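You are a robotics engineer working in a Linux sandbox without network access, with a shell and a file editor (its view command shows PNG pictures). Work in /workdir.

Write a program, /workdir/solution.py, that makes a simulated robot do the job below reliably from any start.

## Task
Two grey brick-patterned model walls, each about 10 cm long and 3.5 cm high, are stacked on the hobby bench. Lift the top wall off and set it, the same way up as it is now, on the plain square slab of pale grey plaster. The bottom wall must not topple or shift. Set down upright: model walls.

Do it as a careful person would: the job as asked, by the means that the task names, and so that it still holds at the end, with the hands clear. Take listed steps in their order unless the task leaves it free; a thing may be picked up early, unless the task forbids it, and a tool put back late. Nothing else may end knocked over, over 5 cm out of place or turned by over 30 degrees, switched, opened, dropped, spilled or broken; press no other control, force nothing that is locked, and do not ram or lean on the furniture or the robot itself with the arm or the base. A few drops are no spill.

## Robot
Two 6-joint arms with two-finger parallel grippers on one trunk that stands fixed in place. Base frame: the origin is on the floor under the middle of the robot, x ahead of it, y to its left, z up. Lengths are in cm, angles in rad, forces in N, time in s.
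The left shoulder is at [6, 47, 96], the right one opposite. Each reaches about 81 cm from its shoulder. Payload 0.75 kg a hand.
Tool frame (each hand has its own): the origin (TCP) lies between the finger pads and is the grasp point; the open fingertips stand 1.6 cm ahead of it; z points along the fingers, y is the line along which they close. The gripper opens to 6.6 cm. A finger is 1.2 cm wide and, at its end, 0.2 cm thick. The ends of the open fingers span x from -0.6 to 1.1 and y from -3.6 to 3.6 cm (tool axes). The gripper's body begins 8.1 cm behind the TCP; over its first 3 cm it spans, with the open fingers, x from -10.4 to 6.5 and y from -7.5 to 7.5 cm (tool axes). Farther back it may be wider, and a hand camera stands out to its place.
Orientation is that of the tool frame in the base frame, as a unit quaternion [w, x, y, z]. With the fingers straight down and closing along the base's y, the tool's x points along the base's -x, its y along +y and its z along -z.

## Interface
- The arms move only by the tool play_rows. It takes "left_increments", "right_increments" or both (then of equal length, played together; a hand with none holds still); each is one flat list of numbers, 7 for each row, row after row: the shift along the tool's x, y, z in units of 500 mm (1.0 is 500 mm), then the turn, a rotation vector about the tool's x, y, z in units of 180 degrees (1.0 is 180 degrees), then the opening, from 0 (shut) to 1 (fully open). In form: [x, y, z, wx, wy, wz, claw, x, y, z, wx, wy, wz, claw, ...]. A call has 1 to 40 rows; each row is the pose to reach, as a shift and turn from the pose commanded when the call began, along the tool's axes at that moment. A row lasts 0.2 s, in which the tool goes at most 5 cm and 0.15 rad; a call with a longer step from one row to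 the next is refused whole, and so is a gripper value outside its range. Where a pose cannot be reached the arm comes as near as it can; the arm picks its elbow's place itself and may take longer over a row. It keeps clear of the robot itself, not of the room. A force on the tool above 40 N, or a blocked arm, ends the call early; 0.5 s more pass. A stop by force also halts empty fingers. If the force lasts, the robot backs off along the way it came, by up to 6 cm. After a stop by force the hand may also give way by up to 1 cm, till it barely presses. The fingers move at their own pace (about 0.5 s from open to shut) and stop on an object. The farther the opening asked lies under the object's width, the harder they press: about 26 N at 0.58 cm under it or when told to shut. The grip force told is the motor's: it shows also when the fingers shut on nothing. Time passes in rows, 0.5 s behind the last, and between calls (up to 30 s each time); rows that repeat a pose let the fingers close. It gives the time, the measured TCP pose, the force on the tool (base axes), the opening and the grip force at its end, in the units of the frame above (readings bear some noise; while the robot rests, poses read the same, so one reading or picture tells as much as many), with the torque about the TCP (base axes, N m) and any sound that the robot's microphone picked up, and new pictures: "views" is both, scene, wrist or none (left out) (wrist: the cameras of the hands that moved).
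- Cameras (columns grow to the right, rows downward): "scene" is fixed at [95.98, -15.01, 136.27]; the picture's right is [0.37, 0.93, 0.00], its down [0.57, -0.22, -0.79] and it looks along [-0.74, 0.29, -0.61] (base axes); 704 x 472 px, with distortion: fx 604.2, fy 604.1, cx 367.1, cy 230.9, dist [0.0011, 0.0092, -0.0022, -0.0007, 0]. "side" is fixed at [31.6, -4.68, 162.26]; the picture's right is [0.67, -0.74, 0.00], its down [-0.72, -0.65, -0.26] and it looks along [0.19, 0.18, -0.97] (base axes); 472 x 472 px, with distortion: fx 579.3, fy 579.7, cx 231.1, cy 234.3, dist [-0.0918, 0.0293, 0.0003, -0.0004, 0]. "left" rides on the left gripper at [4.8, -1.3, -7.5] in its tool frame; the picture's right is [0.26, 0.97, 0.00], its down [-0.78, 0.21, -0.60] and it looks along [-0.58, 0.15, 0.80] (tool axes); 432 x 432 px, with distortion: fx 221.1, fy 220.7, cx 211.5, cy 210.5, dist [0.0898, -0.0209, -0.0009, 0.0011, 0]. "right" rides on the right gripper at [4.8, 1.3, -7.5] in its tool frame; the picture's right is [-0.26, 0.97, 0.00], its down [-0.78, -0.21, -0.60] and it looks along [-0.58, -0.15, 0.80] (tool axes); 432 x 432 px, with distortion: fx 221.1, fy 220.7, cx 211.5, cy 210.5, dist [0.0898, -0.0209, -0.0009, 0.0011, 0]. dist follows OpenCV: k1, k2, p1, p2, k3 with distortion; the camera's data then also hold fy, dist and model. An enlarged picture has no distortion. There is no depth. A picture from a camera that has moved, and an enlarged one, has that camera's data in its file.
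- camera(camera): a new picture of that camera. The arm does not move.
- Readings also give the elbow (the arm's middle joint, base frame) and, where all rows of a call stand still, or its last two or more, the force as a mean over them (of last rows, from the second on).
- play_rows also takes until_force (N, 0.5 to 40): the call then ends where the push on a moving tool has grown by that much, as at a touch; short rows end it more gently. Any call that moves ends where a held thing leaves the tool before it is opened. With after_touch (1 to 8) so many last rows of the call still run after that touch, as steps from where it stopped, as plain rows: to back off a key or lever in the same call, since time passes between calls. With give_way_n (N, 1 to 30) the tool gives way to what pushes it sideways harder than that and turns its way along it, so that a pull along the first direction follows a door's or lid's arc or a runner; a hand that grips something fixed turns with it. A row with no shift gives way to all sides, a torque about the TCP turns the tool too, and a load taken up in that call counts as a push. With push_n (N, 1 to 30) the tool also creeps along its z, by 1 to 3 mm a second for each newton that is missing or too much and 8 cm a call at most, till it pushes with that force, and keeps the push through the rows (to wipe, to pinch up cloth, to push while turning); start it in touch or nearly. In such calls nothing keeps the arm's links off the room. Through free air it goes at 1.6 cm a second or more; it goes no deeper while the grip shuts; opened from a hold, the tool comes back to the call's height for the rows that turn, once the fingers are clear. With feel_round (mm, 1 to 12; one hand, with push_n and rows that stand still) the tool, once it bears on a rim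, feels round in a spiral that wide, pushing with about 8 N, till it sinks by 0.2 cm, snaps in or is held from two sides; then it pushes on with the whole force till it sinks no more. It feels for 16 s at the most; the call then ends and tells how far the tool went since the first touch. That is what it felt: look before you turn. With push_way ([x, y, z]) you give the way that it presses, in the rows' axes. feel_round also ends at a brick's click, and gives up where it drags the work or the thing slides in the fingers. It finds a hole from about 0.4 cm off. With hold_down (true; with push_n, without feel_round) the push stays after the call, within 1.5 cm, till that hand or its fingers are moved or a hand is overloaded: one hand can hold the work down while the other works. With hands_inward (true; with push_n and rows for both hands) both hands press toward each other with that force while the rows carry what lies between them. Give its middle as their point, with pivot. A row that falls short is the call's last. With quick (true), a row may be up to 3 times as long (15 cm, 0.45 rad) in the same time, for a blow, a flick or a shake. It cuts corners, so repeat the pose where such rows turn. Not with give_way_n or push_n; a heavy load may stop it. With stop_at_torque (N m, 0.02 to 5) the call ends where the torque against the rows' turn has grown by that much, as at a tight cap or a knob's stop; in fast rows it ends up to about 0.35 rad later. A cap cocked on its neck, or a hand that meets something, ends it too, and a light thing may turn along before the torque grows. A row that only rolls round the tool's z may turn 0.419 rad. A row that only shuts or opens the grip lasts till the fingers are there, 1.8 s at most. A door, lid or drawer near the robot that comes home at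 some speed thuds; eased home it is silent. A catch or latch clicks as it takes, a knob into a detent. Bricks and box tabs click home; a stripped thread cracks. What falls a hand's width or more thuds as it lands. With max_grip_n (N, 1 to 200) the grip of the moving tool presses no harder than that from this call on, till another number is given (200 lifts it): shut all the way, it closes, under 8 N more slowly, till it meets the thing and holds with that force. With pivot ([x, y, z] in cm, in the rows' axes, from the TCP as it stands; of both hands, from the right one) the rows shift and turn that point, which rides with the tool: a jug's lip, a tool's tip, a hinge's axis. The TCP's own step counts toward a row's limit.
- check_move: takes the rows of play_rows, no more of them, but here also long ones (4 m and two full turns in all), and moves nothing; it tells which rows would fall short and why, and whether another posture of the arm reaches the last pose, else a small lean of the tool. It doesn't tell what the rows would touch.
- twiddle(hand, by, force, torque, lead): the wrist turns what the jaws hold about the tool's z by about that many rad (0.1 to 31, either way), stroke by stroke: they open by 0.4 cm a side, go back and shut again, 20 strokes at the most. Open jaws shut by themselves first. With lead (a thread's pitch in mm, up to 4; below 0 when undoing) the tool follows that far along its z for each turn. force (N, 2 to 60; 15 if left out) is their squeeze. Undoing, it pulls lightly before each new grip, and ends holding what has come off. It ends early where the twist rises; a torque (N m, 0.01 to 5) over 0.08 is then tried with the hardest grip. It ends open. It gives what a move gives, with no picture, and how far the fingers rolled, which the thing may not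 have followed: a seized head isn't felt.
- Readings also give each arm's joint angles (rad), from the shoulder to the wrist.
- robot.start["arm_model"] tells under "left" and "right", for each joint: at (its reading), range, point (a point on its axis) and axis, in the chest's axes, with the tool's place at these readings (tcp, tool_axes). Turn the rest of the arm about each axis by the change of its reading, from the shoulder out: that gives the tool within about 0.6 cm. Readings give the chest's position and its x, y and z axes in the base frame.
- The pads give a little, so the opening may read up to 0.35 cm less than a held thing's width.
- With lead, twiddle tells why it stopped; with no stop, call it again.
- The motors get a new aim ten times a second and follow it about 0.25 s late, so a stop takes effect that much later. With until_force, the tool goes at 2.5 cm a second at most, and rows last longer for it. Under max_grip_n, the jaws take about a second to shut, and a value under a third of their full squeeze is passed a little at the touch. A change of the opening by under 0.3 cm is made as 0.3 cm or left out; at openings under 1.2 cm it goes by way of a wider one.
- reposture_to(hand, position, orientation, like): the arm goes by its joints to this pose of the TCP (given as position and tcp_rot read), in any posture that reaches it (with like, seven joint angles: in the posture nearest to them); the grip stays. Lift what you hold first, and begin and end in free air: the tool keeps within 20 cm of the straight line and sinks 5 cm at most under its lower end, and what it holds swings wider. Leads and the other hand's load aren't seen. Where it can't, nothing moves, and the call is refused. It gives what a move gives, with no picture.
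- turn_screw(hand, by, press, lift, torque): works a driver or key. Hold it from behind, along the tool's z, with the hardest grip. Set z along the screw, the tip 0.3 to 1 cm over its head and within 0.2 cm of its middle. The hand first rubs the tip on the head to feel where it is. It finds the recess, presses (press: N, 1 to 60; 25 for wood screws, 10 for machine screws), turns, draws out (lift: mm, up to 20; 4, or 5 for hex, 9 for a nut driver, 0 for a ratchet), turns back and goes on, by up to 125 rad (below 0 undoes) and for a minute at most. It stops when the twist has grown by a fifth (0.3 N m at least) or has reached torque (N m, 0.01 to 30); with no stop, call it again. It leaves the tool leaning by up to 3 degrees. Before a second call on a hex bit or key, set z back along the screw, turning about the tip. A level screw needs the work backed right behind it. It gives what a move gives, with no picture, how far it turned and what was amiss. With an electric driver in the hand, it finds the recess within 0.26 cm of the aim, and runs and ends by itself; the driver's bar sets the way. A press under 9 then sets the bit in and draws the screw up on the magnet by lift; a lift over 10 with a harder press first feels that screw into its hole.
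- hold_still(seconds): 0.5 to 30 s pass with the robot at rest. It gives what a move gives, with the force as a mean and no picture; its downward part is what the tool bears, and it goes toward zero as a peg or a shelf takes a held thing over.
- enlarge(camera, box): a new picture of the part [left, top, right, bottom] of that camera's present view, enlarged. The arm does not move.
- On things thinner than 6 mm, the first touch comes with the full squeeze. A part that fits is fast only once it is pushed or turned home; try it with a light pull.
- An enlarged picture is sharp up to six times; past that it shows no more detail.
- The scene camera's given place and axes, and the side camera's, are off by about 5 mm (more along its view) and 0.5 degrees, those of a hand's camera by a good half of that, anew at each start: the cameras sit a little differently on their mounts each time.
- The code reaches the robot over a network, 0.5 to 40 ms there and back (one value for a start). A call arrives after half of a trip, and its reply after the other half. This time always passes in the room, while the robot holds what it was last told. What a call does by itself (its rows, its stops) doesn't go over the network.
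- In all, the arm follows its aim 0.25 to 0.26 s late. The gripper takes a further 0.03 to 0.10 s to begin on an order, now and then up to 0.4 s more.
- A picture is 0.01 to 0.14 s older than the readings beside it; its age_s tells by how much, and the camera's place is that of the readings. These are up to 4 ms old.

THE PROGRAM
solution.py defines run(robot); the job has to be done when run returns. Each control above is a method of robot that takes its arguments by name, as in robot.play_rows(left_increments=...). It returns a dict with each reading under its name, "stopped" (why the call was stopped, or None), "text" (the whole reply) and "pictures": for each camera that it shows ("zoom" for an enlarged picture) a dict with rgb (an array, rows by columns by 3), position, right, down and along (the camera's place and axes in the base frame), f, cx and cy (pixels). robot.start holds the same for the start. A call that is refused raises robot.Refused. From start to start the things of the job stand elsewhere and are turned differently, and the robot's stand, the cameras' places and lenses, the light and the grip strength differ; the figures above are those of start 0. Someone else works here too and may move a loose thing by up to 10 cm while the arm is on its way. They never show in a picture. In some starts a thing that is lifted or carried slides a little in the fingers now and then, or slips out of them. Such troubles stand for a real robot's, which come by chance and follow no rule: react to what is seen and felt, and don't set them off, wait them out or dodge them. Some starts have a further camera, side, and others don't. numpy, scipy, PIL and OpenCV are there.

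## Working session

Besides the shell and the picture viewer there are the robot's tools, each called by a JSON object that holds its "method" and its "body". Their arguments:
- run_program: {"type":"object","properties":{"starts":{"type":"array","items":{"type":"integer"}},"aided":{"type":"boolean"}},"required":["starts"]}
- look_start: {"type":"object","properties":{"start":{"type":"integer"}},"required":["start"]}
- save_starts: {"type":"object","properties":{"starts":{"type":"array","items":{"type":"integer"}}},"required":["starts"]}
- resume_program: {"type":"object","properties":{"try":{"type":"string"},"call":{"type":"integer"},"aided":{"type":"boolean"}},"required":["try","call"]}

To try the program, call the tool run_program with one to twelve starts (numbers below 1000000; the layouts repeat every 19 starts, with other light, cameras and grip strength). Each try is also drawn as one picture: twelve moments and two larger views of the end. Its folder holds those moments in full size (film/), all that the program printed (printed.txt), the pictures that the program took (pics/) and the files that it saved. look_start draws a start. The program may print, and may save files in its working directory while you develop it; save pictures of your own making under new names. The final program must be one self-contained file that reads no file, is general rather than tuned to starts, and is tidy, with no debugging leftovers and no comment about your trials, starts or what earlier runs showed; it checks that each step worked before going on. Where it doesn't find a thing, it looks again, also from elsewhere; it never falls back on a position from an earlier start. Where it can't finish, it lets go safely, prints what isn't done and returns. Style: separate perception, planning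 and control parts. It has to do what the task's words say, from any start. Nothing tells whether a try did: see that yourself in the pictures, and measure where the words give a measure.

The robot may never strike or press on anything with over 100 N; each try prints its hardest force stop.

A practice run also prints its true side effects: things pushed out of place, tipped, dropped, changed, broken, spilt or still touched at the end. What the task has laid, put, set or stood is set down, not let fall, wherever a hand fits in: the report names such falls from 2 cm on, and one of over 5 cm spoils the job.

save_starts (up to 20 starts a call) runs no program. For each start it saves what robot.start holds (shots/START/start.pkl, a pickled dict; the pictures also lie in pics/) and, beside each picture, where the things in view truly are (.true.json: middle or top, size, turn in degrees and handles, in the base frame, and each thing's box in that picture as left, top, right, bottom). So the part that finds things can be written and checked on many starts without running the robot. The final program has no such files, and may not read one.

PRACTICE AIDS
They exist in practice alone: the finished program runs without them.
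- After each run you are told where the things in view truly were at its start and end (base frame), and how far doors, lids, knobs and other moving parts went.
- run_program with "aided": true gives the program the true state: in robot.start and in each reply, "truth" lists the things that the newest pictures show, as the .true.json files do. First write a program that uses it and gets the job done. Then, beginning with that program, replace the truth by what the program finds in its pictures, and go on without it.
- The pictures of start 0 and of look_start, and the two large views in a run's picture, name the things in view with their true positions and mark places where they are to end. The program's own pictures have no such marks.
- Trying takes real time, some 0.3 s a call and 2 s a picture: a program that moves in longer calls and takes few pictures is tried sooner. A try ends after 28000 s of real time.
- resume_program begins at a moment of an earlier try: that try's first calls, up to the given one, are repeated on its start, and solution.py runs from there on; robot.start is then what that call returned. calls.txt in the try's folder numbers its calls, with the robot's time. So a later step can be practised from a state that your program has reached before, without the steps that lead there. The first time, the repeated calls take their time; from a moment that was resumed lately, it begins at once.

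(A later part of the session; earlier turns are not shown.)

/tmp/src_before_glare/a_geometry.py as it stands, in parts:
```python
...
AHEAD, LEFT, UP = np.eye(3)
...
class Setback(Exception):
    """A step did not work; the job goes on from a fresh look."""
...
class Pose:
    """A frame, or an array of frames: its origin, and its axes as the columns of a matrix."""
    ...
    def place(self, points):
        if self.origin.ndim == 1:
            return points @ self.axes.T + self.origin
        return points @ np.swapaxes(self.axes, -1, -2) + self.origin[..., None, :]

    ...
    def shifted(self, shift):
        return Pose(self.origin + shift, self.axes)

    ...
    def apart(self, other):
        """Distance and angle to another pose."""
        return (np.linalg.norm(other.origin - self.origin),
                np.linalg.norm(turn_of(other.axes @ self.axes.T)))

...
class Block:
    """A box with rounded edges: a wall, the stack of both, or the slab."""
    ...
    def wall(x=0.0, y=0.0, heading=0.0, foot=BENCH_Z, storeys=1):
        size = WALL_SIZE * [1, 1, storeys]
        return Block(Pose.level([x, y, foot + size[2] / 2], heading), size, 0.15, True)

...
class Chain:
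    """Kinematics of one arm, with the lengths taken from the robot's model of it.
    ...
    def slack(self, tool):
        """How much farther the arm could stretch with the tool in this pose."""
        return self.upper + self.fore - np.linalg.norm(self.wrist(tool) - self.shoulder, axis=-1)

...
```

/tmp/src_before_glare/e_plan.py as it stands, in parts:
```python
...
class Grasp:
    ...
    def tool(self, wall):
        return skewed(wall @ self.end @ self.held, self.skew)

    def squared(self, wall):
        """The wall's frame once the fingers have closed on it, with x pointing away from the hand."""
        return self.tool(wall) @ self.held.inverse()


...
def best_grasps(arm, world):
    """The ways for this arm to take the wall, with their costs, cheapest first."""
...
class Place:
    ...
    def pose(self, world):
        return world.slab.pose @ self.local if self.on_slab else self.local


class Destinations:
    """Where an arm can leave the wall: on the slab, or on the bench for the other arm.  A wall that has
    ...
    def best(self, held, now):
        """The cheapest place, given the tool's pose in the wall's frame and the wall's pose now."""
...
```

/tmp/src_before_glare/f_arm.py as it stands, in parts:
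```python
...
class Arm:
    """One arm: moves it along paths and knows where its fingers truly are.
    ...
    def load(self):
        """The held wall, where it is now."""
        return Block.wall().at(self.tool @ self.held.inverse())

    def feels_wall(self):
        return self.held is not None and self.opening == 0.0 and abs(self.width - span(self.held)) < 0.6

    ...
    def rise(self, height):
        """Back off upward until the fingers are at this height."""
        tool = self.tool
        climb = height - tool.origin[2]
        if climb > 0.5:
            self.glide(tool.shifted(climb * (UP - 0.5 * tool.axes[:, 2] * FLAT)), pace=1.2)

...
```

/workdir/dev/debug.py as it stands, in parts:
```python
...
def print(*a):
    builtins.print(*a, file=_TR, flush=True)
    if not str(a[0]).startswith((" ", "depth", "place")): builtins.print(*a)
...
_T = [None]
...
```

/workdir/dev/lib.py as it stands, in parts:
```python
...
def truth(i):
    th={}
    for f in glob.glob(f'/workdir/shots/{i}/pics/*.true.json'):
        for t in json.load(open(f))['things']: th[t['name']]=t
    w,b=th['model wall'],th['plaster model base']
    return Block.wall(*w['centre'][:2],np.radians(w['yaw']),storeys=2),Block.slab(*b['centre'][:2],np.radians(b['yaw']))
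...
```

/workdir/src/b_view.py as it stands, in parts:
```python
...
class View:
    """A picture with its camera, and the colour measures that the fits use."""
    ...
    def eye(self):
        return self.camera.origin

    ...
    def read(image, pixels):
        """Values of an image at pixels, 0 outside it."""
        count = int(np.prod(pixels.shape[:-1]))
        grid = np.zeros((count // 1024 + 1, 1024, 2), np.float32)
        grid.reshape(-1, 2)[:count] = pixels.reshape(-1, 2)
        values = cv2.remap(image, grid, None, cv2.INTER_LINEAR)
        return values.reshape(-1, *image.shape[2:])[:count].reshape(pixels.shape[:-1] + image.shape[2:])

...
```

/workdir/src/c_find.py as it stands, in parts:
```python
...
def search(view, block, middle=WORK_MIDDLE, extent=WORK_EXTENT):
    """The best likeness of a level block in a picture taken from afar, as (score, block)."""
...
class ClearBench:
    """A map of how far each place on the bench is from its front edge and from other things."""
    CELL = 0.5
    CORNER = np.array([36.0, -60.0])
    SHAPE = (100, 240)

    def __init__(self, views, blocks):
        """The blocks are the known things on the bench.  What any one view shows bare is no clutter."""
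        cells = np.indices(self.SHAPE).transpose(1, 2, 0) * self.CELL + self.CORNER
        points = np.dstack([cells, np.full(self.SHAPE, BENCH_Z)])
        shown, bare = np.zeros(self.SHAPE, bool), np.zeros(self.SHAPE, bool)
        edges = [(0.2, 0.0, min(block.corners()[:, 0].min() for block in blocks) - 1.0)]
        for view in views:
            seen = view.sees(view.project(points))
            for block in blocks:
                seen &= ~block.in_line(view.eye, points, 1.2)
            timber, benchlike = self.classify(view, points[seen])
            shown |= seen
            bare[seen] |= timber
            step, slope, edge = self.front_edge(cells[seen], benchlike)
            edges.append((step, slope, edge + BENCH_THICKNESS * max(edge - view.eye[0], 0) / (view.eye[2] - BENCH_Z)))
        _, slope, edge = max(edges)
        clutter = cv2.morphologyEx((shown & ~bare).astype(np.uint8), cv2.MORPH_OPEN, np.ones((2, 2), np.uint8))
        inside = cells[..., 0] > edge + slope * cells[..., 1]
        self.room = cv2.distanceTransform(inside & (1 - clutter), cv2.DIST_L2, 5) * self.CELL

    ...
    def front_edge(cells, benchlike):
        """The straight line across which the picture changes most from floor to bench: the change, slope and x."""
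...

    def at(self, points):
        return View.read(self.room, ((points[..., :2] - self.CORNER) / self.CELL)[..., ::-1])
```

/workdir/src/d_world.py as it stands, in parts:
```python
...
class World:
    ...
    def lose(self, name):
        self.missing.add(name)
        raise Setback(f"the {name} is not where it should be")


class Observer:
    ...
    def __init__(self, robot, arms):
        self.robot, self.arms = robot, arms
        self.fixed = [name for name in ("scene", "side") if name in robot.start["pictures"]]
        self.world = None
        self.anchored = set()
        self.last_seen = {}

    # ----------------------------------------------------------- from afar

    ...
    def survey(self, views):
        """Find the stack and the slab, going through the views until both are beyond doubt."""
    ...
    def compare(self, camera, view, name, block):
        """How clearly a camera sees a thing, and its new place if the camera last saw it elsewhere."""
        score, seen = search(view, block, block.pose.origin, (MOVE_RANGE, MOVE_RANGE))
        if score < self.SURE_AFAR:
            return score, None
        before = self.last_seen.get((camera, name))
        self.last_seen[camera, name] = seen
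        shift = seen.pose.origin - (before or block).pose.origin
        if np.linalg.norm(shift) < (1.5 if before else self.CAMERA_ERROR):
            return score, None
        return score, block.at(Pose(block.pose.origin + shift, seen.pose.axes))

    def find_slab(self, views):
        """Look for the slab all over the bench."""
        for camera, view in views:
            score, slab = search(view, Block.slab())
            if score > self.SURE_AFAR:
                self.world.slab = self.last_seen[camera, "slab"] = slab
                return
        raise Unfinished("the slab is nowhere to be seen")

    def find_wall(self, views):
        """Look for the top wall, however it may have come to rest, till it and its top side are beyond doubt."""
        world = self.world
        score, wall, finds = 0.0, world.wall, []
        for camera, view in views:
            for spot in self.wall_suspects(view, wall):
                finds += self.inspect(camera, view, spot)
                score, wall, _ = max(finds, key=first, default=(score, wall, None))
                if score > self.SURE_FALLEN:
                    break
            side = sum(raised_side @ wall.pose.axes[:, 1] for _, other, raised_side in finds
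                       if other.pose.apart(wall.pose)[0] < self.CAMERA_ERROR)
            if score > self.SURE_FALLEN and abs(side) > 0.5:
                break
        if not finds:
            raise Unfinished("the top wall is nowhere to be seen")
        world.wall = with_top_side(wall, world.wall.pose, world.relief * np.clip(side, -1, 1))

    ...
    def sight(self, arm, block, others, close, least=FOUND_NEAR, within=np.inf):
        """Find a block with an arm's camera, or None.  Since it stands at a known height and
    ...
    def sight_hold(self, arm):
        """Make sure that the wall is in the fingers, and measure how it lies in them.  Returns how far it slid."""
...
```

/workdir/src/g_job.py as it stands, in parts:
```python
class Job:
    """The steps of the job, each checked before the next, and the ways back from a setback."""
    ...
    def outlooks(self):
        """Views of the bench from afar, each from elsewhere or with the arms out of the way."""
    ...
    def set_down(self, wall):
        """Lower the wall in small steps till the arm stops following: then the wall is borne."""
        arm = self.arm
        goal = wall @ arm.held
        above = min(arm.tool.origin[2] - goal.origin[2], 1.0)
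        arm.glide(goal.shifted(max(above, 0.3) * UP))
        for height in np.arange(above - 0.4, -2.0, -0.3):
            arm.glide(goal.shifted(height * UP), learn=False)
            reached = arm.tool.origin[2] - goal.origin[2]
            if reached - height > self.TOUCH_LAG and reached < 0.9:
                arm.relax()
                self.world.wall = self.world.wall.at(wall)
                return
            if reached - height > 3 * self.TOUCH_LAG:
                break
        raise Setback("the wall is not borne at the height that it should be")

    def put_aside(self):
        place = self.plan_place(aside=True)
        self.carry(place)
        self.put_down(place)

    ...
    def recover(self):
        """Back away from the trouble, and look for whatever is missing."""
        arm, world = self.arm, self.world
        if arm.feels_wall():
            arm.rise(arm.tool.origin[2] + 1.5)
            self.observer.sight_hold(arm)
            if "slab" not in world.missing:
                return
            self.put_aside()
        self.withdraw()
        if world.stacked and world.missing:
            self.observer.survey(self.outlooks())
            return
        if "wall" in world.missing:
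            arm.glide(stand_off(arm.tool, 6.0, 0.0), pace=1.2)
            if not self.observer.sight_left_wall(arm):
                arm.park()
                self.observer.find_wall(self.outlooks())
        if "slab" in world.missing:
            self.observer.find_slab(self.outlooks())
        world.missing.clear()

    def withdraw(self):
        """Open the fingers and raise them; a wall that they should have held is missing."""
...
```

```bash
cd /workdir; ls runs | cut -d_ -f1 | sort | uniq -c | tail -4; grep -n "FIXTURE" runs/028_start338/trace.txt; awk '/FIXTURE/{f=1} f' runs/028_start338/trace.txt | cut -c1-190 | grep -v "^   search" | head -90
```

```text
     12 020
     12 021
     12 027
     12 028
51:FIXTURE slab believed [ 55.73 -10.27] instead of [55.64 -0.6 ] mode late cameras ['scene']
FIXTURE slab believed [ 55.73 -10.27] instead of [55.64 -0.6 ] mode late cameras ['scene']
  place 20.796897619005584 False [52.   1.2 81.8] -90.0
  t=38.6 left rows 16 at [52.26  1.93 87.5 ] err [ 0.17 -0.    0.62] dq [-1 -9 -1 -1 -1  3] way [ 1  1 -1 -1 -1  1] mid [  2 -27   2   8  -7  -3] slack 3.8 F [-20.0, 15.2, 2.1] w 2.08 
   measure#14 wall shift [ 0.03 -0.01 -1.65] turn [ 2.28  0.43 -0.01] agreed 0.73
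  t=40.6 left rows 2 at [52.1   2.05 86.21] err [0.06 0.01 0.32] dq [-1 -5  1  3  1  4] way [-1  1  1  1 -1 -1] mid [  3 -23   1   6  -7  -6] slack 4.5 F [6.9, -5.7, 8.0] w 2.08 
   measure#15 wall shift [ 0.01  0.01 -0.  ] turn [0.25 0.21 0.03] agreed 0.76
  t=42.2 left rows 1 at [52.14  1.94 86.17] err [ 0.11 -0.1   0.78] dq [ -1 -10  -4   4   4   7] way [-1  1  1  1 -1 -1] mid [  3 -16   4   2 -10 -11] slack 4.6 F [4.3, -1.6, 9.8] w 2.08 
  t=43.5 left rows 2 at [52.23  1.87 86.18] err [ 0.2  -0.17  1.19] dq [ -2 -17   1  15  -1   2] way [-1  1  1  1 -1 -1] mid [  3 -16   4   2 -10 -11] slack 4.6 F [1.6, 1.4, 16.7] w 2.08 
  t=44.7 left rows 1 at [52.27  1.82 86.17] err [ 0.24 -0.22  1.48] dq [ -2 -20  -1  16   0   5] way [-1  1  1  1 -1 -1] mid [  3 -16   4   2 -10 -11] slack 4.6 F [1.5, 1.9, 17.2] w 2.08 
Setback: the wall is not borne at the height that it should be.
  t=46.2 left rows 3 at [51.99  2.35 86.5 ] err [-0.26 -0.   -1.17] dq [ 4 15  4 -5 -5 -4] way [-1 -1  1  1  1  1] mid [  0 -27   1   6  -7  -8] slack 4.8 F [18.2, -12.6, -7.4] w 2.08 
   measure#16 wall shift [-0.01  0.03 -0.  ] turn [1.39 0.17 0.  ] agreed 0.79
  place 13.505184833570624 True [54.53 -9.07 83.6 ] -48.00000000000001
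  t=51.0 left rows 14 at [53.94 -8.33 88.76] err [-0.03  0.07  0.08] dq [ -2  -7  11   8  -5 -15] way [ 1  1 -1 -1  1  1] mid [  1 -22  -7   0  -3   3] slack 1.6 F [-21.3, 24.4, 0.2] w 2.08 
   measure#17 wall shift [ 0.03 -0.   -0.02] turn [0.06 0.18 0.11] agreed 0.71
   measure#18 slab shift [-0.42 -0.13  0.04] turn [-0.09  0.23 -0.26] agreed 0.03
     evidence 0.06
   measure#19 slab shift [0.02 0.06 0.04] turn [ 0.52  0.03 -5.46] agreed 0.29
     evidence 0.33
   measure#20 slab shift [0.33 0.17 0.62] turn [ 0.07 -0.73 -1.84] agreed 0.50
     evidence 0.00
   measure#21 slab shift [0.01 0.   0.  ] turn [ 0.   -0.   -0.21] agreed 0.30
     evidence 0.00
   measure#22 slab shift [-0.05 -0.05 -0.  ] turn [-0.02  0.02 -0.49] agreed 0.06
     evidence 0.00
Setback: the slab is not where it should be.
  t=54.4 left rows 2 at [53.43 -7.92 89.46] err [-0.15  0.03 -0.8 ] dq [ 3 12 -4 -9  8  8] way [ 1 -1  1 -1  1 -1] mid [  0 -31  -4   6  -9  -3] slack 2.0 F [25.5, -26.7, -3.6] w 2.08 
   measure#23 wall shift [ 0.    0.   -0.01] turn [-0.04  0.14  0.03] agreed 0.72
  place 7.297778597474643 False [57.   0.  81.8] -22.500000000000004
  t=58.3 left rows 12 at [56.08  0.15 87.77] err [-0.09 -0.19  0.06] dq [  0  -1  -2  20  -5 -19] way [-1  1  1 -1 -1  1] mid [  0 -31  -3  -9  -6  11] slack 5.7 F [4.7, -6.4, 3.8] w 2.08 
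   measure#24 wall shift [ 0.02 -0.01  0.02] turn [-0.38 -0.57 -0.01] agreed 0.66
  t=60.2 left rows 3 at [56.24  0.48 86.32] err [0.07 0.14 0.43] dq [ -2 -11   9  -9  -4   8] way [-1  1  1 -1 -1  1] mid [  1 -23  -9  -3  -3   5] slack 5.7 F [-2.2, 2.5, 5.0] w 2.08 
   measure#25 wall shift [-0.01  0.   -0.02] turn [0.05 0.35 0.11] agreed 0.60
  t=62.1 left rows 2 at [56.2   0.3  85.87] err [ 0.02 -0.04  0.47] dq [  0  -7   0   4   2 -13] way [ 1  1  1 -1 -1  1] mid [  1 -17  -9  -6  -4  15] slack 5.8 F [-11.3, 12.8, 8.2] w 2.08 
  t=63.2 left rows 1 at [56.37  0.16 85.8 ] err [ 0.2  -0.18  0.8 ] dq [  0  -9  -2 -11  -7   5] way [ 1  1  1 -1 -1  1] mid [  1 -17  -9  -6  -4  15] slack 5.8 F [-0.3, 1.2, 10.8] w 2.08 
  t=64.4 left rows 1 at [56.42  0.12 85.85] err [ 0.24 -0.22  1.15] dq [  0 -14  -2 -11  -7   5] way [ 1  1  1 -1 -1  1] mid [  1 -17  -9  -6  -4  15] slack 5.9 F [1.1, -0.4, 11.0] w 2.08 
  t=65.5 left rows 1 at [56.46  0.11 85.77] err [ 0.28 -0.23  1.37] dq [  0 -16  -4 -12  -5   3] way [ 1  1  1 -1 -1  1] mid [  1 -17  -9  -6  -4  15] slack 5.9 F [-2.9, 3.7, 13.8] w 2.08 
Setback: the wall is not borne at the height that it should be.
  t=67.1 left rows 3 at [55.95  0.3  86.5 ] err [ 0.   -0.01 -0.78] dq [ 0 14 -3 -1 -4 13] way [ 1 -1  1  1  1 -1] mid [  1 -28  -6  -5  -2   5] slack 6.2 F [17.5, -17.9, -7.9] w 2.08 
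   measure#26 wall shift [-0.05  0.05 -0.02] turn [ 1.56  2.64 -0.11] agreed 0.61
  place 2.9250516986332107 False [57.   0.  81.8] -15.000000000000009
  t=69.3 left rows 4 at [55.99  0.12 87.35] err [-0.07 -0.12  0.48] dq [ 3 -8  1 -4  2  7] way [ 1  1 -1 -1  1  1] mid [ -1 -22  -7  -2  -3   0] slack 5.6 F [-12.4, 18.0, 2.4] w 2.08 
   measure#27 wall shift [-0.07  0.02 -0.58] turn [ 0.9   2.85 -0.06] agreed 0.64
  t=71.1 left rows 2 at [55.99  0.26 86.51] err [ 0.01 -0.    0.11] dq [ 0 -1 -3  6  4 -6] way [ 1  1  1 -1 -1  1] mid [ -1 -22  -5  -7  -6   4] slack 6.3 F [1.4, -2.9, 5.3] w 2.08 
   measure#28 wall shift [-0.   -0.    0.02] turn [ 0.04 -0.21 -0.04] agreed 0.61
  t=72.7 left rows 1 at [56.    0.19 86.44] err [ 0.   -0.08  0.56] dq [  1 -10   5 -10  -4   3] way [ 1  1  1 -1 -1  1] mid [ -1 -15  -9   1  -3   2] slack 6.3 F [2.5, -2.4, 7.5] w 2.08 
  t=74.0 left rows 2 at [56.15  0.03 86.53] err [ 0.15 -0.24  1.05] dq [  1 -12  -5  -6  -1   2] way [ 1  1 -1 -1 -1  1] mid [ -1 -15  -9   1  -3   2] slack 6.3 F [-12.2, 16.3, 10.8] w 2.08 
  t=75.2 left rows 1 at [56.18  0.01 86.49] err [ 0.19 -0.26  1.31] dq [  1 -15  -8   0   3  -7] way [ 1  1 -1 -1 -1  1] mid [ -1 -15  -9   1  -3   2] slack 6.3 F [-11.0, 11.6, 11.7] w 2.08 
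  t=76.3 left rows 1 at [56.25 -0.06 86.52] err [ 0.26 -0.33  1.64] dq [  1 -18 -11  -1   3 -10] way [ 1  1 -1 -1 -1  1] mid [ -1 -15  -9   1  -3   2] slack 6.3 F [-11.9, 14.6, 13.9] w 2.08 
Setback: the wall is not borne at the height that it should be.
  t=77.8 left rows 3 at [55.64  0.21 87.1 ] err [-0.04  0.12 -0.92] dq [-2 12  1  7 -5 -2] way [ 1 -1  1  1  1 -1] mid [  1 -24 -10  -4   1   3] slack 6.6 F [15.6, -17.8, -9.4] w 2.08 
   measure#29 wall shift [-0.05  0.02 -0.  ] turn [ 0.71  1.44 -0.04] agreed 0.64
  place 2.7096044019219603 False [57.   0.  81.8] -15.000000000000009
  t=79.7 left rows 2 at [55.83  0.27 87.28] err [-0.14 -0.01 -0.07] dq [ 2 -1  3  2  2 -2] way [-1  1  1 -1 -1  1] mid [  0 -23 -12  -6  -1   4] slack 6.6 F [-4.0, 4.1, 3.5] w 2.08 
   measure#30 wall shift [-0.    0.   -0.02] turn [ 0.17  0.14 -0.03] agreed 0.64
  t=81.5 left rows 2 at [55.95  0.08 86.66] err [-0.01 -0.21  0.3 ] dq [ 2 -2 -2 -6 -4  8] way [-1  1  1 -1 -1  1] mid [ -2 -21 -10  -1   2  -1] slack 6.7 F [-1.5, 0.0, 4.6] w 2.08 
   measure#31 wall shift [-0.01  0.    0.01] turn [ 0.1  -0.01  0.05] agreed 0.67
  t=83.1 left rows 1 at [56.06  0.14 86.56] err [ 0.09 -0.15  0.7 ] dq [ 0 -8 -3 -2 -1 -5] way [-1  1  1 -1 -1  1] mid [ -2 -15  -8   0   3   2] slack 6.7 F [-4.6, 3.3, 6.5] w 2.08 
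  t=84.5 left rows 2 at [56.12  0.14 86.56] err [ 0.16 -0.16  1.11] dq [  0 -14  -2  -9   0   3] way [-1  1  1 -1 -1  1] mid [ -2 -15  -8   0   3   2] slack 6.7 F [-1.2, -1.5, 12.1] w 2.08 
  t=85.6 left rows 1 at [56.17  0.12 86.53] err [ 0.21 -0.18  1.37] dq [  0 -18  -2 -11   1   3] way [-1  1  1 -1 -1  1] mid [ -2 -15  -8   0   3   2] slack 6.8 F [-2.0, 1.3, 14.4] w 2.08 
Setback: the wall is not borne at the height that it should be.
  t=87.1 left rows 3 at [55.66  0.49 87.1 ] err [ 0.07  0.22 -0.93] dq [-4 14  0  2 -2  4] way [ 1 -1  1  1  1 -1] mid [  1 -25  -8  -2   5  -1] slack 7.1 F [13.0, -16.2, -9.7] w 2.08 
   measure#32 wall shift [-0.04  0.01  0.  ] turn [0.41 1.07 0.05] agreed 0.68
  place 2.729283917697614 False [57.   0.  81.8] -15.000000000000009
  t=89.0 left rows 2 at [55.87  0.27 87.65] err [-0.08 -0.03  0.32] dq [ 1 -6  1  7  3 -8] way [-1  1 -1 -1 -1 -1] mid [  0 -21  -9  -7   2   5] slack 6.9 F [-13.8, 13.4, 4.7] w 2.08 
   measure#33 wall shift [-0.01 -0.    0.03] turn [-0.01 -0.29 -0.01] agreed 0.71
  t=90.9 left rows 2 at [55.98  0.22 86.65] err [ 0.01 -0.09  0.35] dq [  2  -4   1 -12   0   8] way [-1  1 -1 -1 -1  1] mid [ -1 -17  -9   2   2  -1] slack 6.9 F [-9.1, 8.8, 5.8] w 2.08 
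   measure#34 wall shift [ 0.01  0.01 -0.03] turn [0.21 0.26 0.04] agreed 0.70
  t=92.5 left rows 1 at [56.11  0.2  86.7 ] err [ 0.16 -0.11  0.87] dq [ -1 -11  -2  -5  -1   1] way [-1  1  1 -1 -1  1] mid [-1 -9 -8  6  3 -1] slack 7.0 F [0.1, -2.6, 8.1] w 2.08 
  t=93.9 left rows 2 at [56.15  0.17 86.54] err [ 0.2  -0.15  1.11] dq [ -1 -14  -3  -6  -1  -7] way [-1  1  1 -1 -1  1] mid [-1 -9 -8  6  3 -1] slack 7.0 F [-11.4, 12.7, 13.6] w 2.08 
  t=95.0 left rows 1 at [56.17  0.15 86.48] err [ 0.21 -0.17  1.35] dq [ -1 -17  -5   5   2 -21] way [-1  1  1 -1 -1  1] mid [-1 -9 -8  6  3 -1] slack 7.0 F [-11.1, 12.7, 17.3] w 2.08 
Setback: the wall is not borne at the height that it should be.
  t=96.5 left rows 3 at [55.59  0.58 86.72] err [ 0.01  0.28 -1.26] dq [-4 18 -2 15  1 -3] way [ 1 -1  1  1  1 -1] mid [  2 -23  -6  -5   3   1] slack 7.4 F [13.1, -16.2, -10.5] w 2.08 
   measure#35 wall shift [-0.03  0.01  0.02] turn [ 0.32  0.62 -0.01] agreed 0.75
  place 2.5964334320153406 False [57.   0.  81.8] -15.000000000000009
  t=98.4 left rows 2 at [55.9   0.36 87.39] err [-0.05  0.04  0.1 ] dq [ 1 -3  4 -7  2  2] way [-1  1 -1 -1  1  1] mid [  1 -21  -9   0   1   0] slack 7.1 F [-9.8, 11.6, 3.9] w 2.08 
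   measure#36 wall shift [-0. -0. -0.] turn [ 0.08  0.03 -0.06] agreed 0.74
  t=100.3 left rows 2 at [55.98  0.33 86.61] err [0.03 0.   0.32] dq [ 1 -4  0 -6  5  5] way [-1  1 -1 -1 -1  1] mid [  0 -17 -10   4  -2  -4] slack 7.2 F [-10.3, 10.6, 5.9] w 2.08 
   measure#37 wall shift [-0.02  0.    0.01] turn [0.09 0.07 0.09] agreed 0.70
  t=101.9 left rows 1 at [56.07  0.21 86.62] err [ 0.11 -0.11  0.84] dq [ -1 -13   2  -6  -6   2] way [-1  1  1 -1 -1  1] mid [  1  -8 -11   9   2  -5] slack 7.2 F [-3.1, 1.3, 10.5] w 2.08 
  t=103.2 left rows 2 at [56.12  0.15 86.56] err [ 0.15 -0.17  1.18] dq [ -1 -17   0  -5  -6  -9] way [-1  1  1 -1 -1  1] mid [  1  -8 -11   9   2  -5] slack 7.2 F [-13.3, 14.2, 15.4] w 2.08
  t=104.4 left rows 1 at [56.17  0.13 86.54] err [ 0.2  -0.2   1.46] dq [ -1 -20  -2   1  -3 -13] way [-1  1  1 -1 -1  1] mid [  1  -8 -11   9   2  -5] slack 7.2 F [-8.4, 8.0, 16.1] w 2.08 
Setback: the wall is not borne at the height that it should be.
  t=105.9 left rows 3 at [55.38  0.41 86.63] err [-0.19  0.11 -1.41] dq [ 0 20  1  9 -1  0] way [ 1 -1  1  1  1 -1] mid [  1 -23 -12   2   2  -6] slack 7.6 F [11.8, -11.3, -9.5] w 2.08 
   measure#38 wall shift [-0.02  0.02  0.01] turn [0.35 0.77 0.11] agreed 0.72
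  place 2.6218574325179596 False [57.   0.  81.8] -15.000000000000009
  t=107.8 left rows 2 at [55.89  0.33 87.35] err [-0.06 -0.    0.09] dq [ 0 -4  4  3 -3 -8] way [-1  1 -1 -1  1 -1] mid [  1 -20 -15   0   5   0] slack 7.3 F [-11.5, 13.1, 4.4] w 2.08 
   measure#39 wall shift [0.01 0.   0.  ] turn [ 0.04 -0.1  -0.05] agreed 0.75
  t=109.6 left rows 2 at [56.05  0.22 86.63] err [ 0.1  -0.12  0.37] dq [ 0 -2 -5  0  0 -1] way [-1  1 -1 -1 -1  1] mid [  1 -18 -11   0   5   1] slack 7.4 F [-12.0, 13.6, 5.3] w 2.08 
   measure#40 wall shift [ 0.01  0.   -0.03] turn [ 0.2   0.31 -0.03] agreed 0.67
```

```bash
cd /workdir && grep -l "not borne" runs/0[12]*/trace.txt | tr '\n' ' '; python3 - <<'E'
from dev.ed import sub
sub('src/g_job.py','''        if arm.feels_wall():
            arm.rise(arm.tool.origin[2] + 1.5)
            self.observer.sight_hold(arm)
            if "slab" not in world.missing:
                return
            self.put_aside()
        self.withdraw()
        if world.stacked and world.missing:
            self.observer.survey(self.outlooks())
            return
''','''        if arm.feels_wall():
            arm.rise(arm.tool.origin[2] + 1.5)
            self.observer.sight_hold(arm)
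        else:
            self.withdraw()
        if world.stacked and world.missing:
            return self.observer.survey(self.outlooks())
''')
sub('src/g_job.py','''                break
        raise Setback("the wall is not borne at the height that it should be")
''','''                break
        self.world.bench.rule_out(wall.origin)
        self.world.missing.add("slab")
        raise Setback("the wall is not borne at the height that it should be")
''')
sub('src/c_find.py','''    def at(self, points):
        return View.read(self.room''','''    def rule_out(self, spot):
        """Note that something has turned out to be in the way near this spot."""
        cells = np.indices(self.SHAPE).transpose(1, 2, 0) * self.CELL + self.CORNER
        self.room = np.minimum(self.room, np.linalg.norm(cells - spot[:2], axis=-1) - 2.0, dtype=np.float32)

    def at(self, points):
        return View.read(self.room''')
sub('src/c_find.py','''    SHAPE = (100, 240)
''','''    SHAPE = (100, 240)
    CELLS = np.indices(SHAPE).transpose(1, 2, 0) * CELL + CORNER
''')
sub('src/c_find.py','''        cells = np.indices(self.SHAPE).transpose(1, 2, 0) * self.CELL + self.CORNER
        self.room = np.minimum(self.room, np.linalg.norm(cells - spot''','''        self.room = np.minimum(self.room, np.linalg.norm(self.CELLS - spot''')
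sub('src/c_find.py','''        cells = np.indices(self.SHAPE).transpose(1, 2, 0) * self.CELL + self.CORNER
        points = np.dstack([cells, ''','''        points = np.dstack([self.CELLS, ''')
sub('src/c_find.py','self.front_edge(cells[seen]','self.front_edge(self.CELLS[seen]')
sub('src/c_find.py','inside = cells[..., 0] > edge + slope * cells[..., 1]','inside = self.CELLS[..., 0] > edge + slope * self.CELLS[..., 1]')
sub('src/d_world.py','''        shift = seen.pose.origin - (before or block).pose.origin
        if np.linalg.norm(shift) < (1.5 if before else self.CAMERA_ERROR):
            return score, None
        return score, block.at(Pose(block.pose.origin + shift, seen.pose.axes))
''','''        shift = seen.pose.origin - (before or block).pose.origin
        moved = block.at(Pose(block.pose.origin + shift, seen.pose.axes))
        known = block.pose.apart(seen.pose)[0] < moved.pose.apart(seen.pose)[0]
        return score, None if known or np.linalg.norm(shift) < (1.5 if before else self.CAMERA_ERROR) else moved
''')
sub('src/d_world.py','''        """Look for the slab all over the bench."""
        for camera, view in views:
            score, slab = search(view, Block.slab())
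            if score > self.SURE_AFAR:
                self.world.slab = self.last_seen[camera, "slab"] = slab
''','''        """Look for the slab all over the bench, and note if it has been in its place all along."""
        for camera, view in views:
            score, slab = search(view, Block.slab())
            if score > self.SURE_AFAR:
                self.slab_stays = slab.pose.apart(self.world.slab.pose)[0] < self.CAMERA_ERROR / 2
                self.world.slab = self.last_seen[camera, "slab"] = slab
''')
sub('src/d_world.py','''        self.last_seen = {}
''','''        self.last_seen = {}
        self.slab_stays = False
''')
sub('src/d_world.py','''        world = self.world
        world.slab = self.sight(arm, world.slab, [world.base], close) or world.lose("slab")
''','''        """Measure the slab.  One that this camera can't make out is missing, unless a search has borne it out."""
        world = self.world
        slab = self.sight(arm, world.slab, [world.base], close)
        world.slab = slab or (world.slab if self.slab_stays else world.lose("slab"))
''')
E
sed -n '/def recover/,/def withdraw/p' src/g_job.py
cat > dev/watch.py <<'E'

# ---- fixture: true poses after each step of the first lift
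_ON = [True]
def _show(arm, what):
    if _ON[0]:
        arm.robot.camera(camera="scene"); t = _T[0]
        builtins.print(what, "F", arm.reading[arm.side + "_wrist_force"], "w", arm.width, [(x["centre"], x["yaw"], x.get("tilt")) for x in t if "wall" in x["name"]])
_g3, _gl3, _lift3 = Arm.grip, Arm.glide, Job.lift
_IN = [False]
def _g4(self, o):
    if _IN[0] and o > 0: _show(self, "before")
    _g3(self, o)
    if _IN[0]: _show(self, "grip %.1f" % o)
def _lift4(self, grasp):
    _IN[0] = True; print("grasp", grasp); _lift3(self, grasp); _show(self.arm, "lifted"); _IN[0] = False
    raise SystemExit if False else _Stop()
class _Stop(Exception): pass
Arm.grip, Job.lift = _g4, _lift4
_run5 = run
def run(robot):
    try: _run5(robot)
    except _Stop: pass
E
./build.sh watch; cat shots/13/pics/*scene*.true.json | head -30
```

```text
runs/016_start13/trace.txt runs/019_start4/trace.txt runs/028_start338/trace.txt     def recover(self):
        """Back away from the trouble, and look for whatever is missing."""
        arm, world = self.arm, self.world
        if arm.feels_wall():
            arm.rise(arm.tool.origin[2] + 1.5)
            self.observer.sight_hold(arm)
        else:
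            self.withdraw()
        if world.stacked and world.missing:
            return self.observer.survey(self.outlooks())
        if "wall" in world.missing:
            arm.glide(stand_off(arm.tool, 6.0, 0.0), pace=1.2)
            if not self.observer.sight_left_wall(arm):
                arm.park()
                self.observer.find_wall(self.outlooks())
        if "slab" in world.missing:
            self.observer.find_slab(self.outlooks())
        world.missing.clear()

    def withdraw(self):
{"time_s": 0.0, "things": [{"name": "model wall", "centre": [58.0, 5.0, 85.4], "size": [10.0, 2.2, 3.6], "yaw": -90.0, "tilt": 0, "foot_top_z": [83.6, 87.2], "box": [281, 276, 346, 308]}, {"name": "plaster model base", "centre": [60.7, -20.2, 80.9], "size": [9.0, 9.0, 1.8], "yaw": 114.0, "tilt": 0, "foot_top_z": [80.0, 81.8], "box": [125, 312, 201, 387]}, {"name": "model wall", "centre": [58.0, 5.0, 81.8], "size": [10.0, 2.2, 3.6], "yaw": -90.0, "tilt": 0, "foot_top_z": [80.0, 83.6], "box": [285, 297, 347, 318]}, {"name": "dice tower", "centre": [57.5, 84.5, 88.5], "size": [10.0, 17.0, 17.0], "yaw": 0.0, "tilt": 0, "foot_top_z": [80.0, 97.0], "box": [693, 195, 734, 256]}, {"name": "nickel", "centre": [52.9, 103.5, 80.5], "size": [2.1, 2.1, 0.2], "yaw": 111.0, "tilt": 0, "foot_top_z": [80.4, 80.6]}, {"name": "game cartridge", "centre": [70.8, 90.0, 84.2], "size": [7.0, 1.2, 7.5], "yaw": -90.0, "tilt": 0, "foot_top_z": [80.5, 88.0]}]}
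```

{"method": "run_program", "body": {"starts": [341,13,339,336], "aided": true}}

```text
start 341: the program ran to its end; ended at 30 s after 23 calls; force stops 0; side effects: model wall is still touched; picture: runs/029_start341/film.png
truly, at the start (base frame, cm): model wall middle [53.7, 10.0, 85.4], turned -90.0 degrees; plaster model base middle [60.4, -13.8, 80.9], turned -164.0 degrees; model wall middle [53.7, 10.0, 81.8], turned -90.0 degrees; dice tower middle [57.5, 74.5, 88.5], turned 0.0 degrees; nickel middle [52.9, 93.5, 80.5], turned 111.0 degrees; quarter middle [56.5, 92.9, 80.5], turned 19.0 degrees; dime middle [54.3, 97.9, 80.5], turned 44.0 degrees; arcade token middle [58.1, 96.3, 80.5], turned -48.0 degrees; coin dish middle [55.5, 98.5, 80.6], turned -90.0 degrees; quarter middle [52.7, 100.9, 80.5], turned -23.0 degrees; game cartridge middle [70.8, 80.0, 84.2], turned -90.0 degrees
truly, at the end (base frame, cm): model wall middle [53.6, 9.9, 87.5], turned -91.0 degrees; plaster model base middle [60.4, -13.8, 80.9], turned -164.0 degrees; model wall middle [53.7, 10.0, 81.8], turned -90.0 degrees; robot figure middle [80.0, 11.5, 83.0], turned -90.0 degrees; golem figure middle [80.0, 5.0, 82.6], turned -90.0 degrees; print tray middle [80.0, 11.5, 80.6], turned -90.0 degrees; owl figure middle [80.0, 18.0, 82.9], turned -90.0 degrees; die middle [77.5, -3.0, 80.8], turned -90.0 degrees; rechargeable battery middle [77.4, 29.5, 83.0], turned -90.0 degrees; die middle [78.5, -8.0, 80.8], turned -70.0 degrees; rechargeable battery middle [77.4, 33.5, 83.0], turned -90.0 degrees; die middle [77.5, -13.0, 80.8], turned -50.0 degrees; rechargeable battery middle [77.4, 37.5, 83.0], turned -90.0 degrees; alkaline battery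 middle [81.6, 33.5, 83.0], turned -90.0 degrees; battery rack middle [79.5, 35.5, 80.9], turned -90.0 degrees; alkaline battery middle [81.6, 37.5, 83.0], turned -90.0 degrees
grasp left span 2.2 tilt 36 off -0.0 skew 0
before F [0.6, 1.3, 4.2] w 6.59 [([53.7, 10.0, 85.4], -90.0, 0), ([53.7, 10.0, 81.8], -90.0, 0)]
grip 3.2 F [-1.7, 1.6, 3.3] w 3.2 [([53.7, 10.0, 85.4], -90.0, 0), ([53.7, 10.0, 81.8], -90.0, 0)]
grip 0.0 F [-2.0, 1.9, 4.5] w 2.08 [([53.8, 10.0, 85.4], -90.0, 0), ([53.7, 10.0, 81.8], -90.0, 0)]
lifted F [-2.8, 0.0, -9.7] w 2.08 [([53.6, 9.9, 87.5], -91.0, 0), ([53.7, 10.0, 81.8], -90.0, 0)]

start 13: the program ran to its end; ended at 34 s after 24 calls; force stops 0; side effects: model wall is still touched; picture: runs/029_start13/film.png
truly, at the start (base frame, cm): model wall middle [58.0, 5.0, 85.4], turned -90.0 degrees; plaster model base middle [60.7, -20.2, 80.9], turned 114.0 degrees; model wall middle [58.0, 5.0, 81.8], turned -90.0 degrees; dice tower middle [57.5, 84.5, 88.5], turned 0.0 degrees; nickel middle [52.9, 103.5, 80.5], turned 111.0 degrees; game cartridge middle [70.8, 90.0, 84.2], turned -90.0 degrees
truly, at the end (base frame, cm): model wall middle [58.2, 5.2, 87.5], turned -103.0 degrees; plaster model base middle [60.7, -20.2, 80.9], turned 114.0 degrees; model wall middle [58.0, 5.0, 81.8], turned -91.0 degrees; die middle [77.5, 7.0, 80.8], turned -90.0 degrees; die middle [77.5, -3.0, 80.8], turned -50.0 degrees; die middle [78.5, 2.0, 80.8], turned -70.0 degrees; golem figure middle [80.0, 15.0, 82.6], turned -90.0 degrees; art brush middle [75.0, -13.5, 80.5], turned -82.0 degrees; robot figure middle [80.0, 21.5, 83.0], turned -90.0 degrees; print tray middle [80.0, 21.5, 80.6], turned -90.0 degrees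; owl figure middle [80.0, 28.0, 82.9], turned -90.0 degrees; paint pot middle [91.0, 5.0, 82.5], turned -90.0 degrees; paint pot middle [91.8, -0.5, 82.5], turned -90.0 degrees; paint pot middle [91.0, -6.0, 82.5], turned -90.0 degrees; paint pot middle [91.8, -11.5, 82.5], turned -90.0 degrees; computer drive middle [82.5, -25.0, 85.5], turned -90.0 degrees
grasp right span 2.2 tilt 60 off 0.7 skew -15
before F [-26.7, -16.6, 5.0] w 6.6 [([58.0, 5.0, 85.4], -90.0, 0), ([58.0, 5.0, 81.8], -90.0, 0)]
grip 4.2 F [-26.0, -15.6, 5.8] w 4.3 [([58.0, 5.0, 85.4], -90.0, 0), ([58.0, 5.0, 81.8], -90.0, 0)]
grip 0.0 F [-24.3, -15.8, 4.2] w 2.11 [([58.1, 5.2, 85.4], -103.0, 1), ([58.0, 5.0, 81.8], -91.0, 0)]
lifted F [-2.9, -1.5, -9.1] w 2.11 [([58.2, 5.2, 87.5], -103.0, 1), ([58.0, 5.0, 81.8], -91.0, 0)]

start 339: the program ran to its end; ended at 42 s after 30 calls; force stops 0; side effects: model wall is still touched; picture: runs/029_start339/film.png
truly, at the start (base frame, cm): model wall middle [63.1, 10.0, 85.4], turned -90.0 degrees; plaster model base middle [64.7, -19.4, 80.9], turned -159.0 degrees; model wall middle [63.1, 10.0, 81.8], turned -90.0 degrees; dice tower middle [57.5, 74.5, 88.5], turned 0.0 degrees; nickel middle [52.9, 93.5, 80.5], turned 111.0 degrees; quarter middle [56.5, 92.9, 80.5], turned 19.0 degrees; dime middle [54.3, 97.9, 80.5], turned 44.0 degrees; arcade token middle [58.1, 96.3, 80.5], turned -48.0 degrees; coin dish middle [55.5, 98.5, 80.6], turned -90.0 degrees; quarter middle [52.7, 100.9, 80.5], turned -23.0 degrees; game cartridge middle [70.8, 80.0, 84.2], turned -90.0 degrees; arcade token middle [56.9, 100.1, 80.5], turned -115.0 degrees; quarter middle [53.3, 104.3, 80.5], turned -90.0 degrees; art brush middle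 [75.0, -23.5, 80.5], turned -82.0 degrees; game cartridge middle [75.3, 80.0, 84.2], turned -90.0 degrees; arcade token middle [57.5, 103.5, 80.5], turned 178.0 degrees
truly, at the end (base frame, cm): model wall middle [63.2, 9.9, 88.2], turned -78.0 degrees; plaster model base middle [64.7, -19.4, 80.9], turned -159.0 degrees; model wall middle [63.1, 10.0, 81.8], turned -89.0 degrees; robot figure middle [80.0, 11.5, 83.0], turned -90.0 degrees; print tray middle [80.0, 11.5, 80.6], turned -90.0 degrees; golem figure middle [80.0, 5.0, 82.6], turned -90.0 degrees; owl figure middle [80.0, 18.0, 82.9], turned -90.0 degrees; die middle [77.5, -3.0, 80.8], turned -90.0 degrees; die middle [78.5, -8.0, 80.8], turned -70.0 degrees; rechargeable battery middle [77.4, 33.5, 83.0], turned -90.0 degrees; die middle [77.5, -13.0, 80.8], turned -50.0 degrees; alkaline battery middle [81.6, 33.5, 83.0], turned -90.0 degrees; battery rack middle [79.5, 35.5, 80.9], turned -90.0 degrees; rechargeable battery middle [77.4, 37.5, 83.0], turned -90.0 degrees; alkaline battery middle [81.6, 37.5, 83.0], turned -90.0 degrees; paint pot middle [91.0, -5.0, 82.5], turned -90.0 degrees
grasp left span 2.2 tilt 51 off -0.0 skew 12
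before F [-1.0, 0.4, -8.9] w 6.6 [([63.1, 10.0, 85.4], -90.0, 0), ([63.1, 10.0, 81.8], -90.0, 0)]
grip 4.0 F [-0.2, -0.7, -7.8] w 4.0 [([63.1, 10.0, 85.4], -90.0, 0), ([63.1, 10.0, 81.8], -90.0, 0)]
grip 0.0 F [-1.3, 0.2, -0.8] w 2.08 [([63.2, 9.9, 85.5], -78.0, 0), ([63.1, 10.0, 81.8], -89.0, 0)]
lifted F [-0.1, -0.4, -8.2] w 2.08 [([63.2, 9.9, 88.2], -78.0, 0), ([63.1, 10.0, 81.8], -89.0, 0)]

start 336: the program ran to its end; ended at 36 s after 26 calls; force stops 0; side effects: model wall is still touched; picture: runs/029_start336/film.png
truly, at the start (base frame, cm): model wall middle [58.0, 5.0, 85.4], turned -90.0 degrees; plaster model base middle [60.7, -20.2, 80.9], turned 114.0 degrees; model wall middle [58.0, 5.0, 81.8], turned -90.0 degrees; dice tower middle [57.5, 84.5, 88.5], turned 0.0 degrees
truly, at the end (base frame, cm): model wall middle [58.1, 5.4, 87.7], turned -105.0 degrees; plaster model base middle [60.7, -20.2, 80.9], turned 114.0 degrees; model wall middle [58.0, 5.0, 81.8], turned -92.0 degrees; die middle [77.5, 7.0, 80.8], turned -90.0 degrees; die middle [77.5, -3.0, 80.8], turned -50.0 degrees; die middle [78.5, 2.0, 80.8], turned -70.0 degrees; golem figure middle [80.0, 15.0, 82.6], turned -90.0 degrees; art brush middle [75.0, -13.5, 80.5], turned -82.0 degrees; robot figure middle [80.0, 21.5, 83.0], turned -90.0 degrees; print tray middle [80.0, 21.5, 80.6], turned -90.0 degrees; owl figure middle [80.0, 28.0, 82.9], turned -90.0 degrees; paint pot middle [91.0, 5.0, 82.5], turned -90.0 degrees; paint pot middle [91.8, -0.5, 82.5], turned -90.0 degrees; paint pot middle [91.0, -6.0, 82.5], turned -90.0 degrees; paint pot middle [91.8, -11.5, 82.5], turned -90.0 degrees; computer drive middle [82.5, -25.0,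 85.5], turned -90.0 degrees
grasp right span 2.2 tilt 60 off 0.7 skew -15
before F [-13.3, -8.3, 4.0] w 6.59 [([58.0, 5.0, 85.4], -90.0, 0), ([58.0, 5.0, 81.8], -90.0, 0)]
grip 4.2 F [-13.9, -8.5, 5.1] w 4.28 [([58.0, 5.0, 85.4], -90.0, 0), ([58.0, 5.0, 81.8], -90.0, 0)]
grip 0.0 F [13.4, 6.6, 2.8] w 2.12 [([58.2, 5.3, 85.4], -105.0, 2), ([58.0, 5.0, 81.8], -92.0, 0)]
lifted F [3.5, 2.7, -9.4] w 2.12 [([58.1, 5.4, 87.7], -105.0, 2), ([58.0, 5.0, 81.8], -92.0, 0)]
```

```bash
cd /workdir; cat dev/test_plan.py
```

```text
exec(open('/workdir/dev/lib.py').read())
from types import SimpleNamespace as NS
np.set_printoptions(suppress=True,precision=1,linewidth=170)
mode=sys.argv[1]; rng=np.random.default_rng(int(sys.argv[2]) if len(sys.argv)>2 else 0)
for i in range(19):
    s=pickle.load(open(f'shots/{i}/start.pkl','rb'));T=truth(i)
    try: m=pickle.load(open(f'/tmp/bench{i}.pkl','rb'))
    except Exception:
        v=View(s['pictures']['scene'])
        B=[search(v,m) for m in(Block.wall(storeys=2),Block.slab())]
        v.camera=v.camera.shifted(T[0].pose.origin-B[0][1].pose.origin);d=Pose(T[0].pose.origin-B[0][1].pose.origin,np.eye(3))
        m=ClearBench([v],[b.moved(d) for _,b in B]);pickle.dump(m,open(f'/tmp/bench{i}.pkl','wb'))
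    x,y=T[0].pose.origin[:2];h=T[0].pose.heading
    w=NS(wall=Block.wall(x,y,h,83.6),base=Block.wall(x,y,h),slab=T[1],bench=m)
    if mode=='lying':
        for _ in range(200):
            p=T[0].pose.origin+rng.uniform(.2,.8)*(T[1].pose.origin-T[0].pose.origin)+rng.normal(0,3,3)
            w.wall=Block.wall().resting(about(UP,h+rng.normal(0,.6))@about(AHEAD,rng.choice([-1,1])*np.pi/2)).moved(STILL.shifted(p*FLAT))
            if headroom(w.wall.lattice(7),[w.base,w.slab],0.3)>-.1 and p[0]>51: break
    arms=[NS(side=k,chain=Chain(s,k),as_read=lambda t:t) for k in('left','right')]
    t0=time.time();out=f'{i} wall {w.wall.pose.origin[:2]} slab {T[1].pose.origin[:2]}'
    for leg in range(4):
        g=choose_grasp(arms,w)
        if g is None: out+=' NONE';break
        o=arms[g.arm is arms[0]];H=g.held;P=Destinations(g.arm,o,w).best(H,g.squared(w.wall.pose));c,p=P.cost,P.pose(w)
        ch=g.arm.chain;a,b=g.tool(w.wall.pose),p@H
        out+=f'\n    {g.arm.side} tilt {np.degrees(np.arcsin(H.axes[0,2])):.0f} off {-H.place(1.2*UP)[0]:.1f} skew {np.degrees(g.skew):.0f} slack {ch.slack(a):.1f} q{ch.joints(a)[3:]} -> {p.origin} slack {ch.slack(b):.1f} q{ch.joints(b)[3:]} c {c:.1f}'
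        w.wall=w.wall.at(p)
        if P.on_slab:break
    print(out,'%.1fs'%(time.time()-t0))
```

```bash
cd /workdir && cat > dev/t21.py <<'E'
exec(open('/workdir/dev/lib.py').read())
from types import SimpleNamespace as NS
for i in range(19):
    s=pickle.load(open(f'shots/{i}/start.pkl','rb'));T=truth(i)
    v=View(s['pictures']['scene']);B=[search(v,m) for m in(Block.wall(storeys=2),Block.slab())]
    d=Pose(T[0].pose.origin-B[0][1].pose.origin,np.eye(3));v.camera=v.camera.shifted(d.origin);m=ClearBench([v],[b.moved(d) for _,b in B])
    x,y=T[0].pose.origin[:2];h=T[0].pose.heading
    w=NS(wall=Block.wall(x,y,h,83.6),base=Block.wall(x,y,h),slab=T[1],bench=m)
    arms=[NS(side=k,chain=Chain(s,k),as_read=lambda t:t) for k in('left','right')]
    out='%2d (%.0f,%.0f)'%(i,x,y)
    for a,o in(arms,arms[::-1]):
        D=Destinations(a,o,w);R=[]
        for c,g in best_grasps(a,w)[:14]:
            P=D.best(g.held,g.squared(w.wall.pose));R.append((c+P.cost,c,g,P))
        if R:
            t,c,g,P=min(R,key=first);out+=' | %-5s total %5.1f grasp %5.1f tilt %2.0f off %.1f skew %3.0f slack %.1f %s'%(a.side,t,c,np.degrees(np.arcsin(g.held.axes[0,2])),-g.held.place(1.2*UP)[0],np.degrees(g.skew),a.chain.slack(g.tool(w.wall.pose)),'slab ' if P.on_slab else 'relay')
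    print(out,flush=True)
E
python3 dev/t21.py
```

```text
 0 (55,15) | left  total   1.2 grasp   0.0 tilt 39 off -0.0 skew   0 slack 8.1 slab  | right total  85.2 grasp  84.2 tilt 60 off 2.1 skew -30 slack 1.4 slab 
 1 (52,5) | left  total  25.3 grasp   1.9 tilt 45 off 0.7 skew   0 slack 7.5 slab  | right total   9.4 grasp   6.6 tilt 51 off 0.7 skew   0 slack 2.9 slab 
 2 (62,15) | left  total   6.1 grasp   5.1 tilt 45 off -0.0 skew   2 slack 2.7 slab 
 3 (58,11) | left  total   5.1 grasp   1.8 tilt 42 off -0.0 skew   0 slack 4.0 slab  | right total  79.0 grasp  78.2 tilt 60 off 1.4 skew -30 slack 1.3 slab 
 4 (58,7) | left  total  24.0 grasp   4.0 tilt 48 off -0.0 skew   0 slack 3.1 relay | right total  31.6 grasp  29.8 tilt 60 off 1.4 skew -15 slack 1.9 slab 
 5 (67,15) | left  total  25.7 grasp  21.9 tilt 57 off 0.7 skew  15 slack 2.3 slab 
 6 (54,15) | left  total  18.8 grasp   0.3 tilt 33 off -0.0 skew   0 slack 8.0 relay | right total  62.0 grasp  61.9 tilt 60 off 2.1 skew -24 slack 1.5 slab 
 7 (58,5) | left  total  28.6 grasp   5.9 tilt 51 off -0.0 skew   0 slack 2.6 relay | right total  22.7 grasp  21.1 tilt 60 off 0.7 skew -12 slack 2.0 slab 
 8 (58,16) | left  total  22.1 grasp   0.8 tilt 42 off -0.0 skew   0 slack 5.7 relay
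 9 (63,15) | left  total  35.7 grasp   8.2 tilt 48 off -0.0 skew   6 slack 2.7 relay
10 (58,13) | left  total  19.5 grasp   1.4 tilt 42 off -0.0 skew   0 slack 4.6 relay
11 (58,24) | left  total   3.2 grasp   0.2 tilt 42 off -0.0 skew   0 slack 7.5 slab 
12 (58,3) | left  total  28.7 grasp   7.5 tilt 51 off -0.0 skew   4 slack 2.9 relay | right total  17.9 grasp  17.5 tilt 57 off 0.7 skew -12 slack 2.5 slab 
13 (58,5) | left  total  25.8 grasp   5.9 tilt 51 off -0.0 skew   0 slack 2.6 relay | right total  21.3 grasp  21.1 tilt 60 off 0.7 skew -12 slack 2.0 slab 
14 (54,10) | left  total  21.4 grasp   0.3 tilt 36 off -0.0 skew   0 slack 6.4 relay | right total  20.9 grasp  20.2 tilt 60 off 0.7 skew -12 slack 2.2 slab 
15 (58,13) | left  total   2.9 grasp   1.4 tilt 42 off -0.0 skew   0 slack 4.6 slab 
16 (63,10) | left  total  30.4 grasp  13.0 tilt 51 off 0.7 skew   9 slack 2.4 relay
17 (58,15) | left  total  20.0 grasp   1.0 tilt 42 off -0.0 skew   0 slack 5.3 relay
18 (54,10) | left  total  19.9 grasp   0.3 tilt 36 off -0.0 skew   0 slack 6.5 relay | right total  19.9 grasp  19.6 tilt 60 off 0.7 skew -12 slack 2.3 slab 
```

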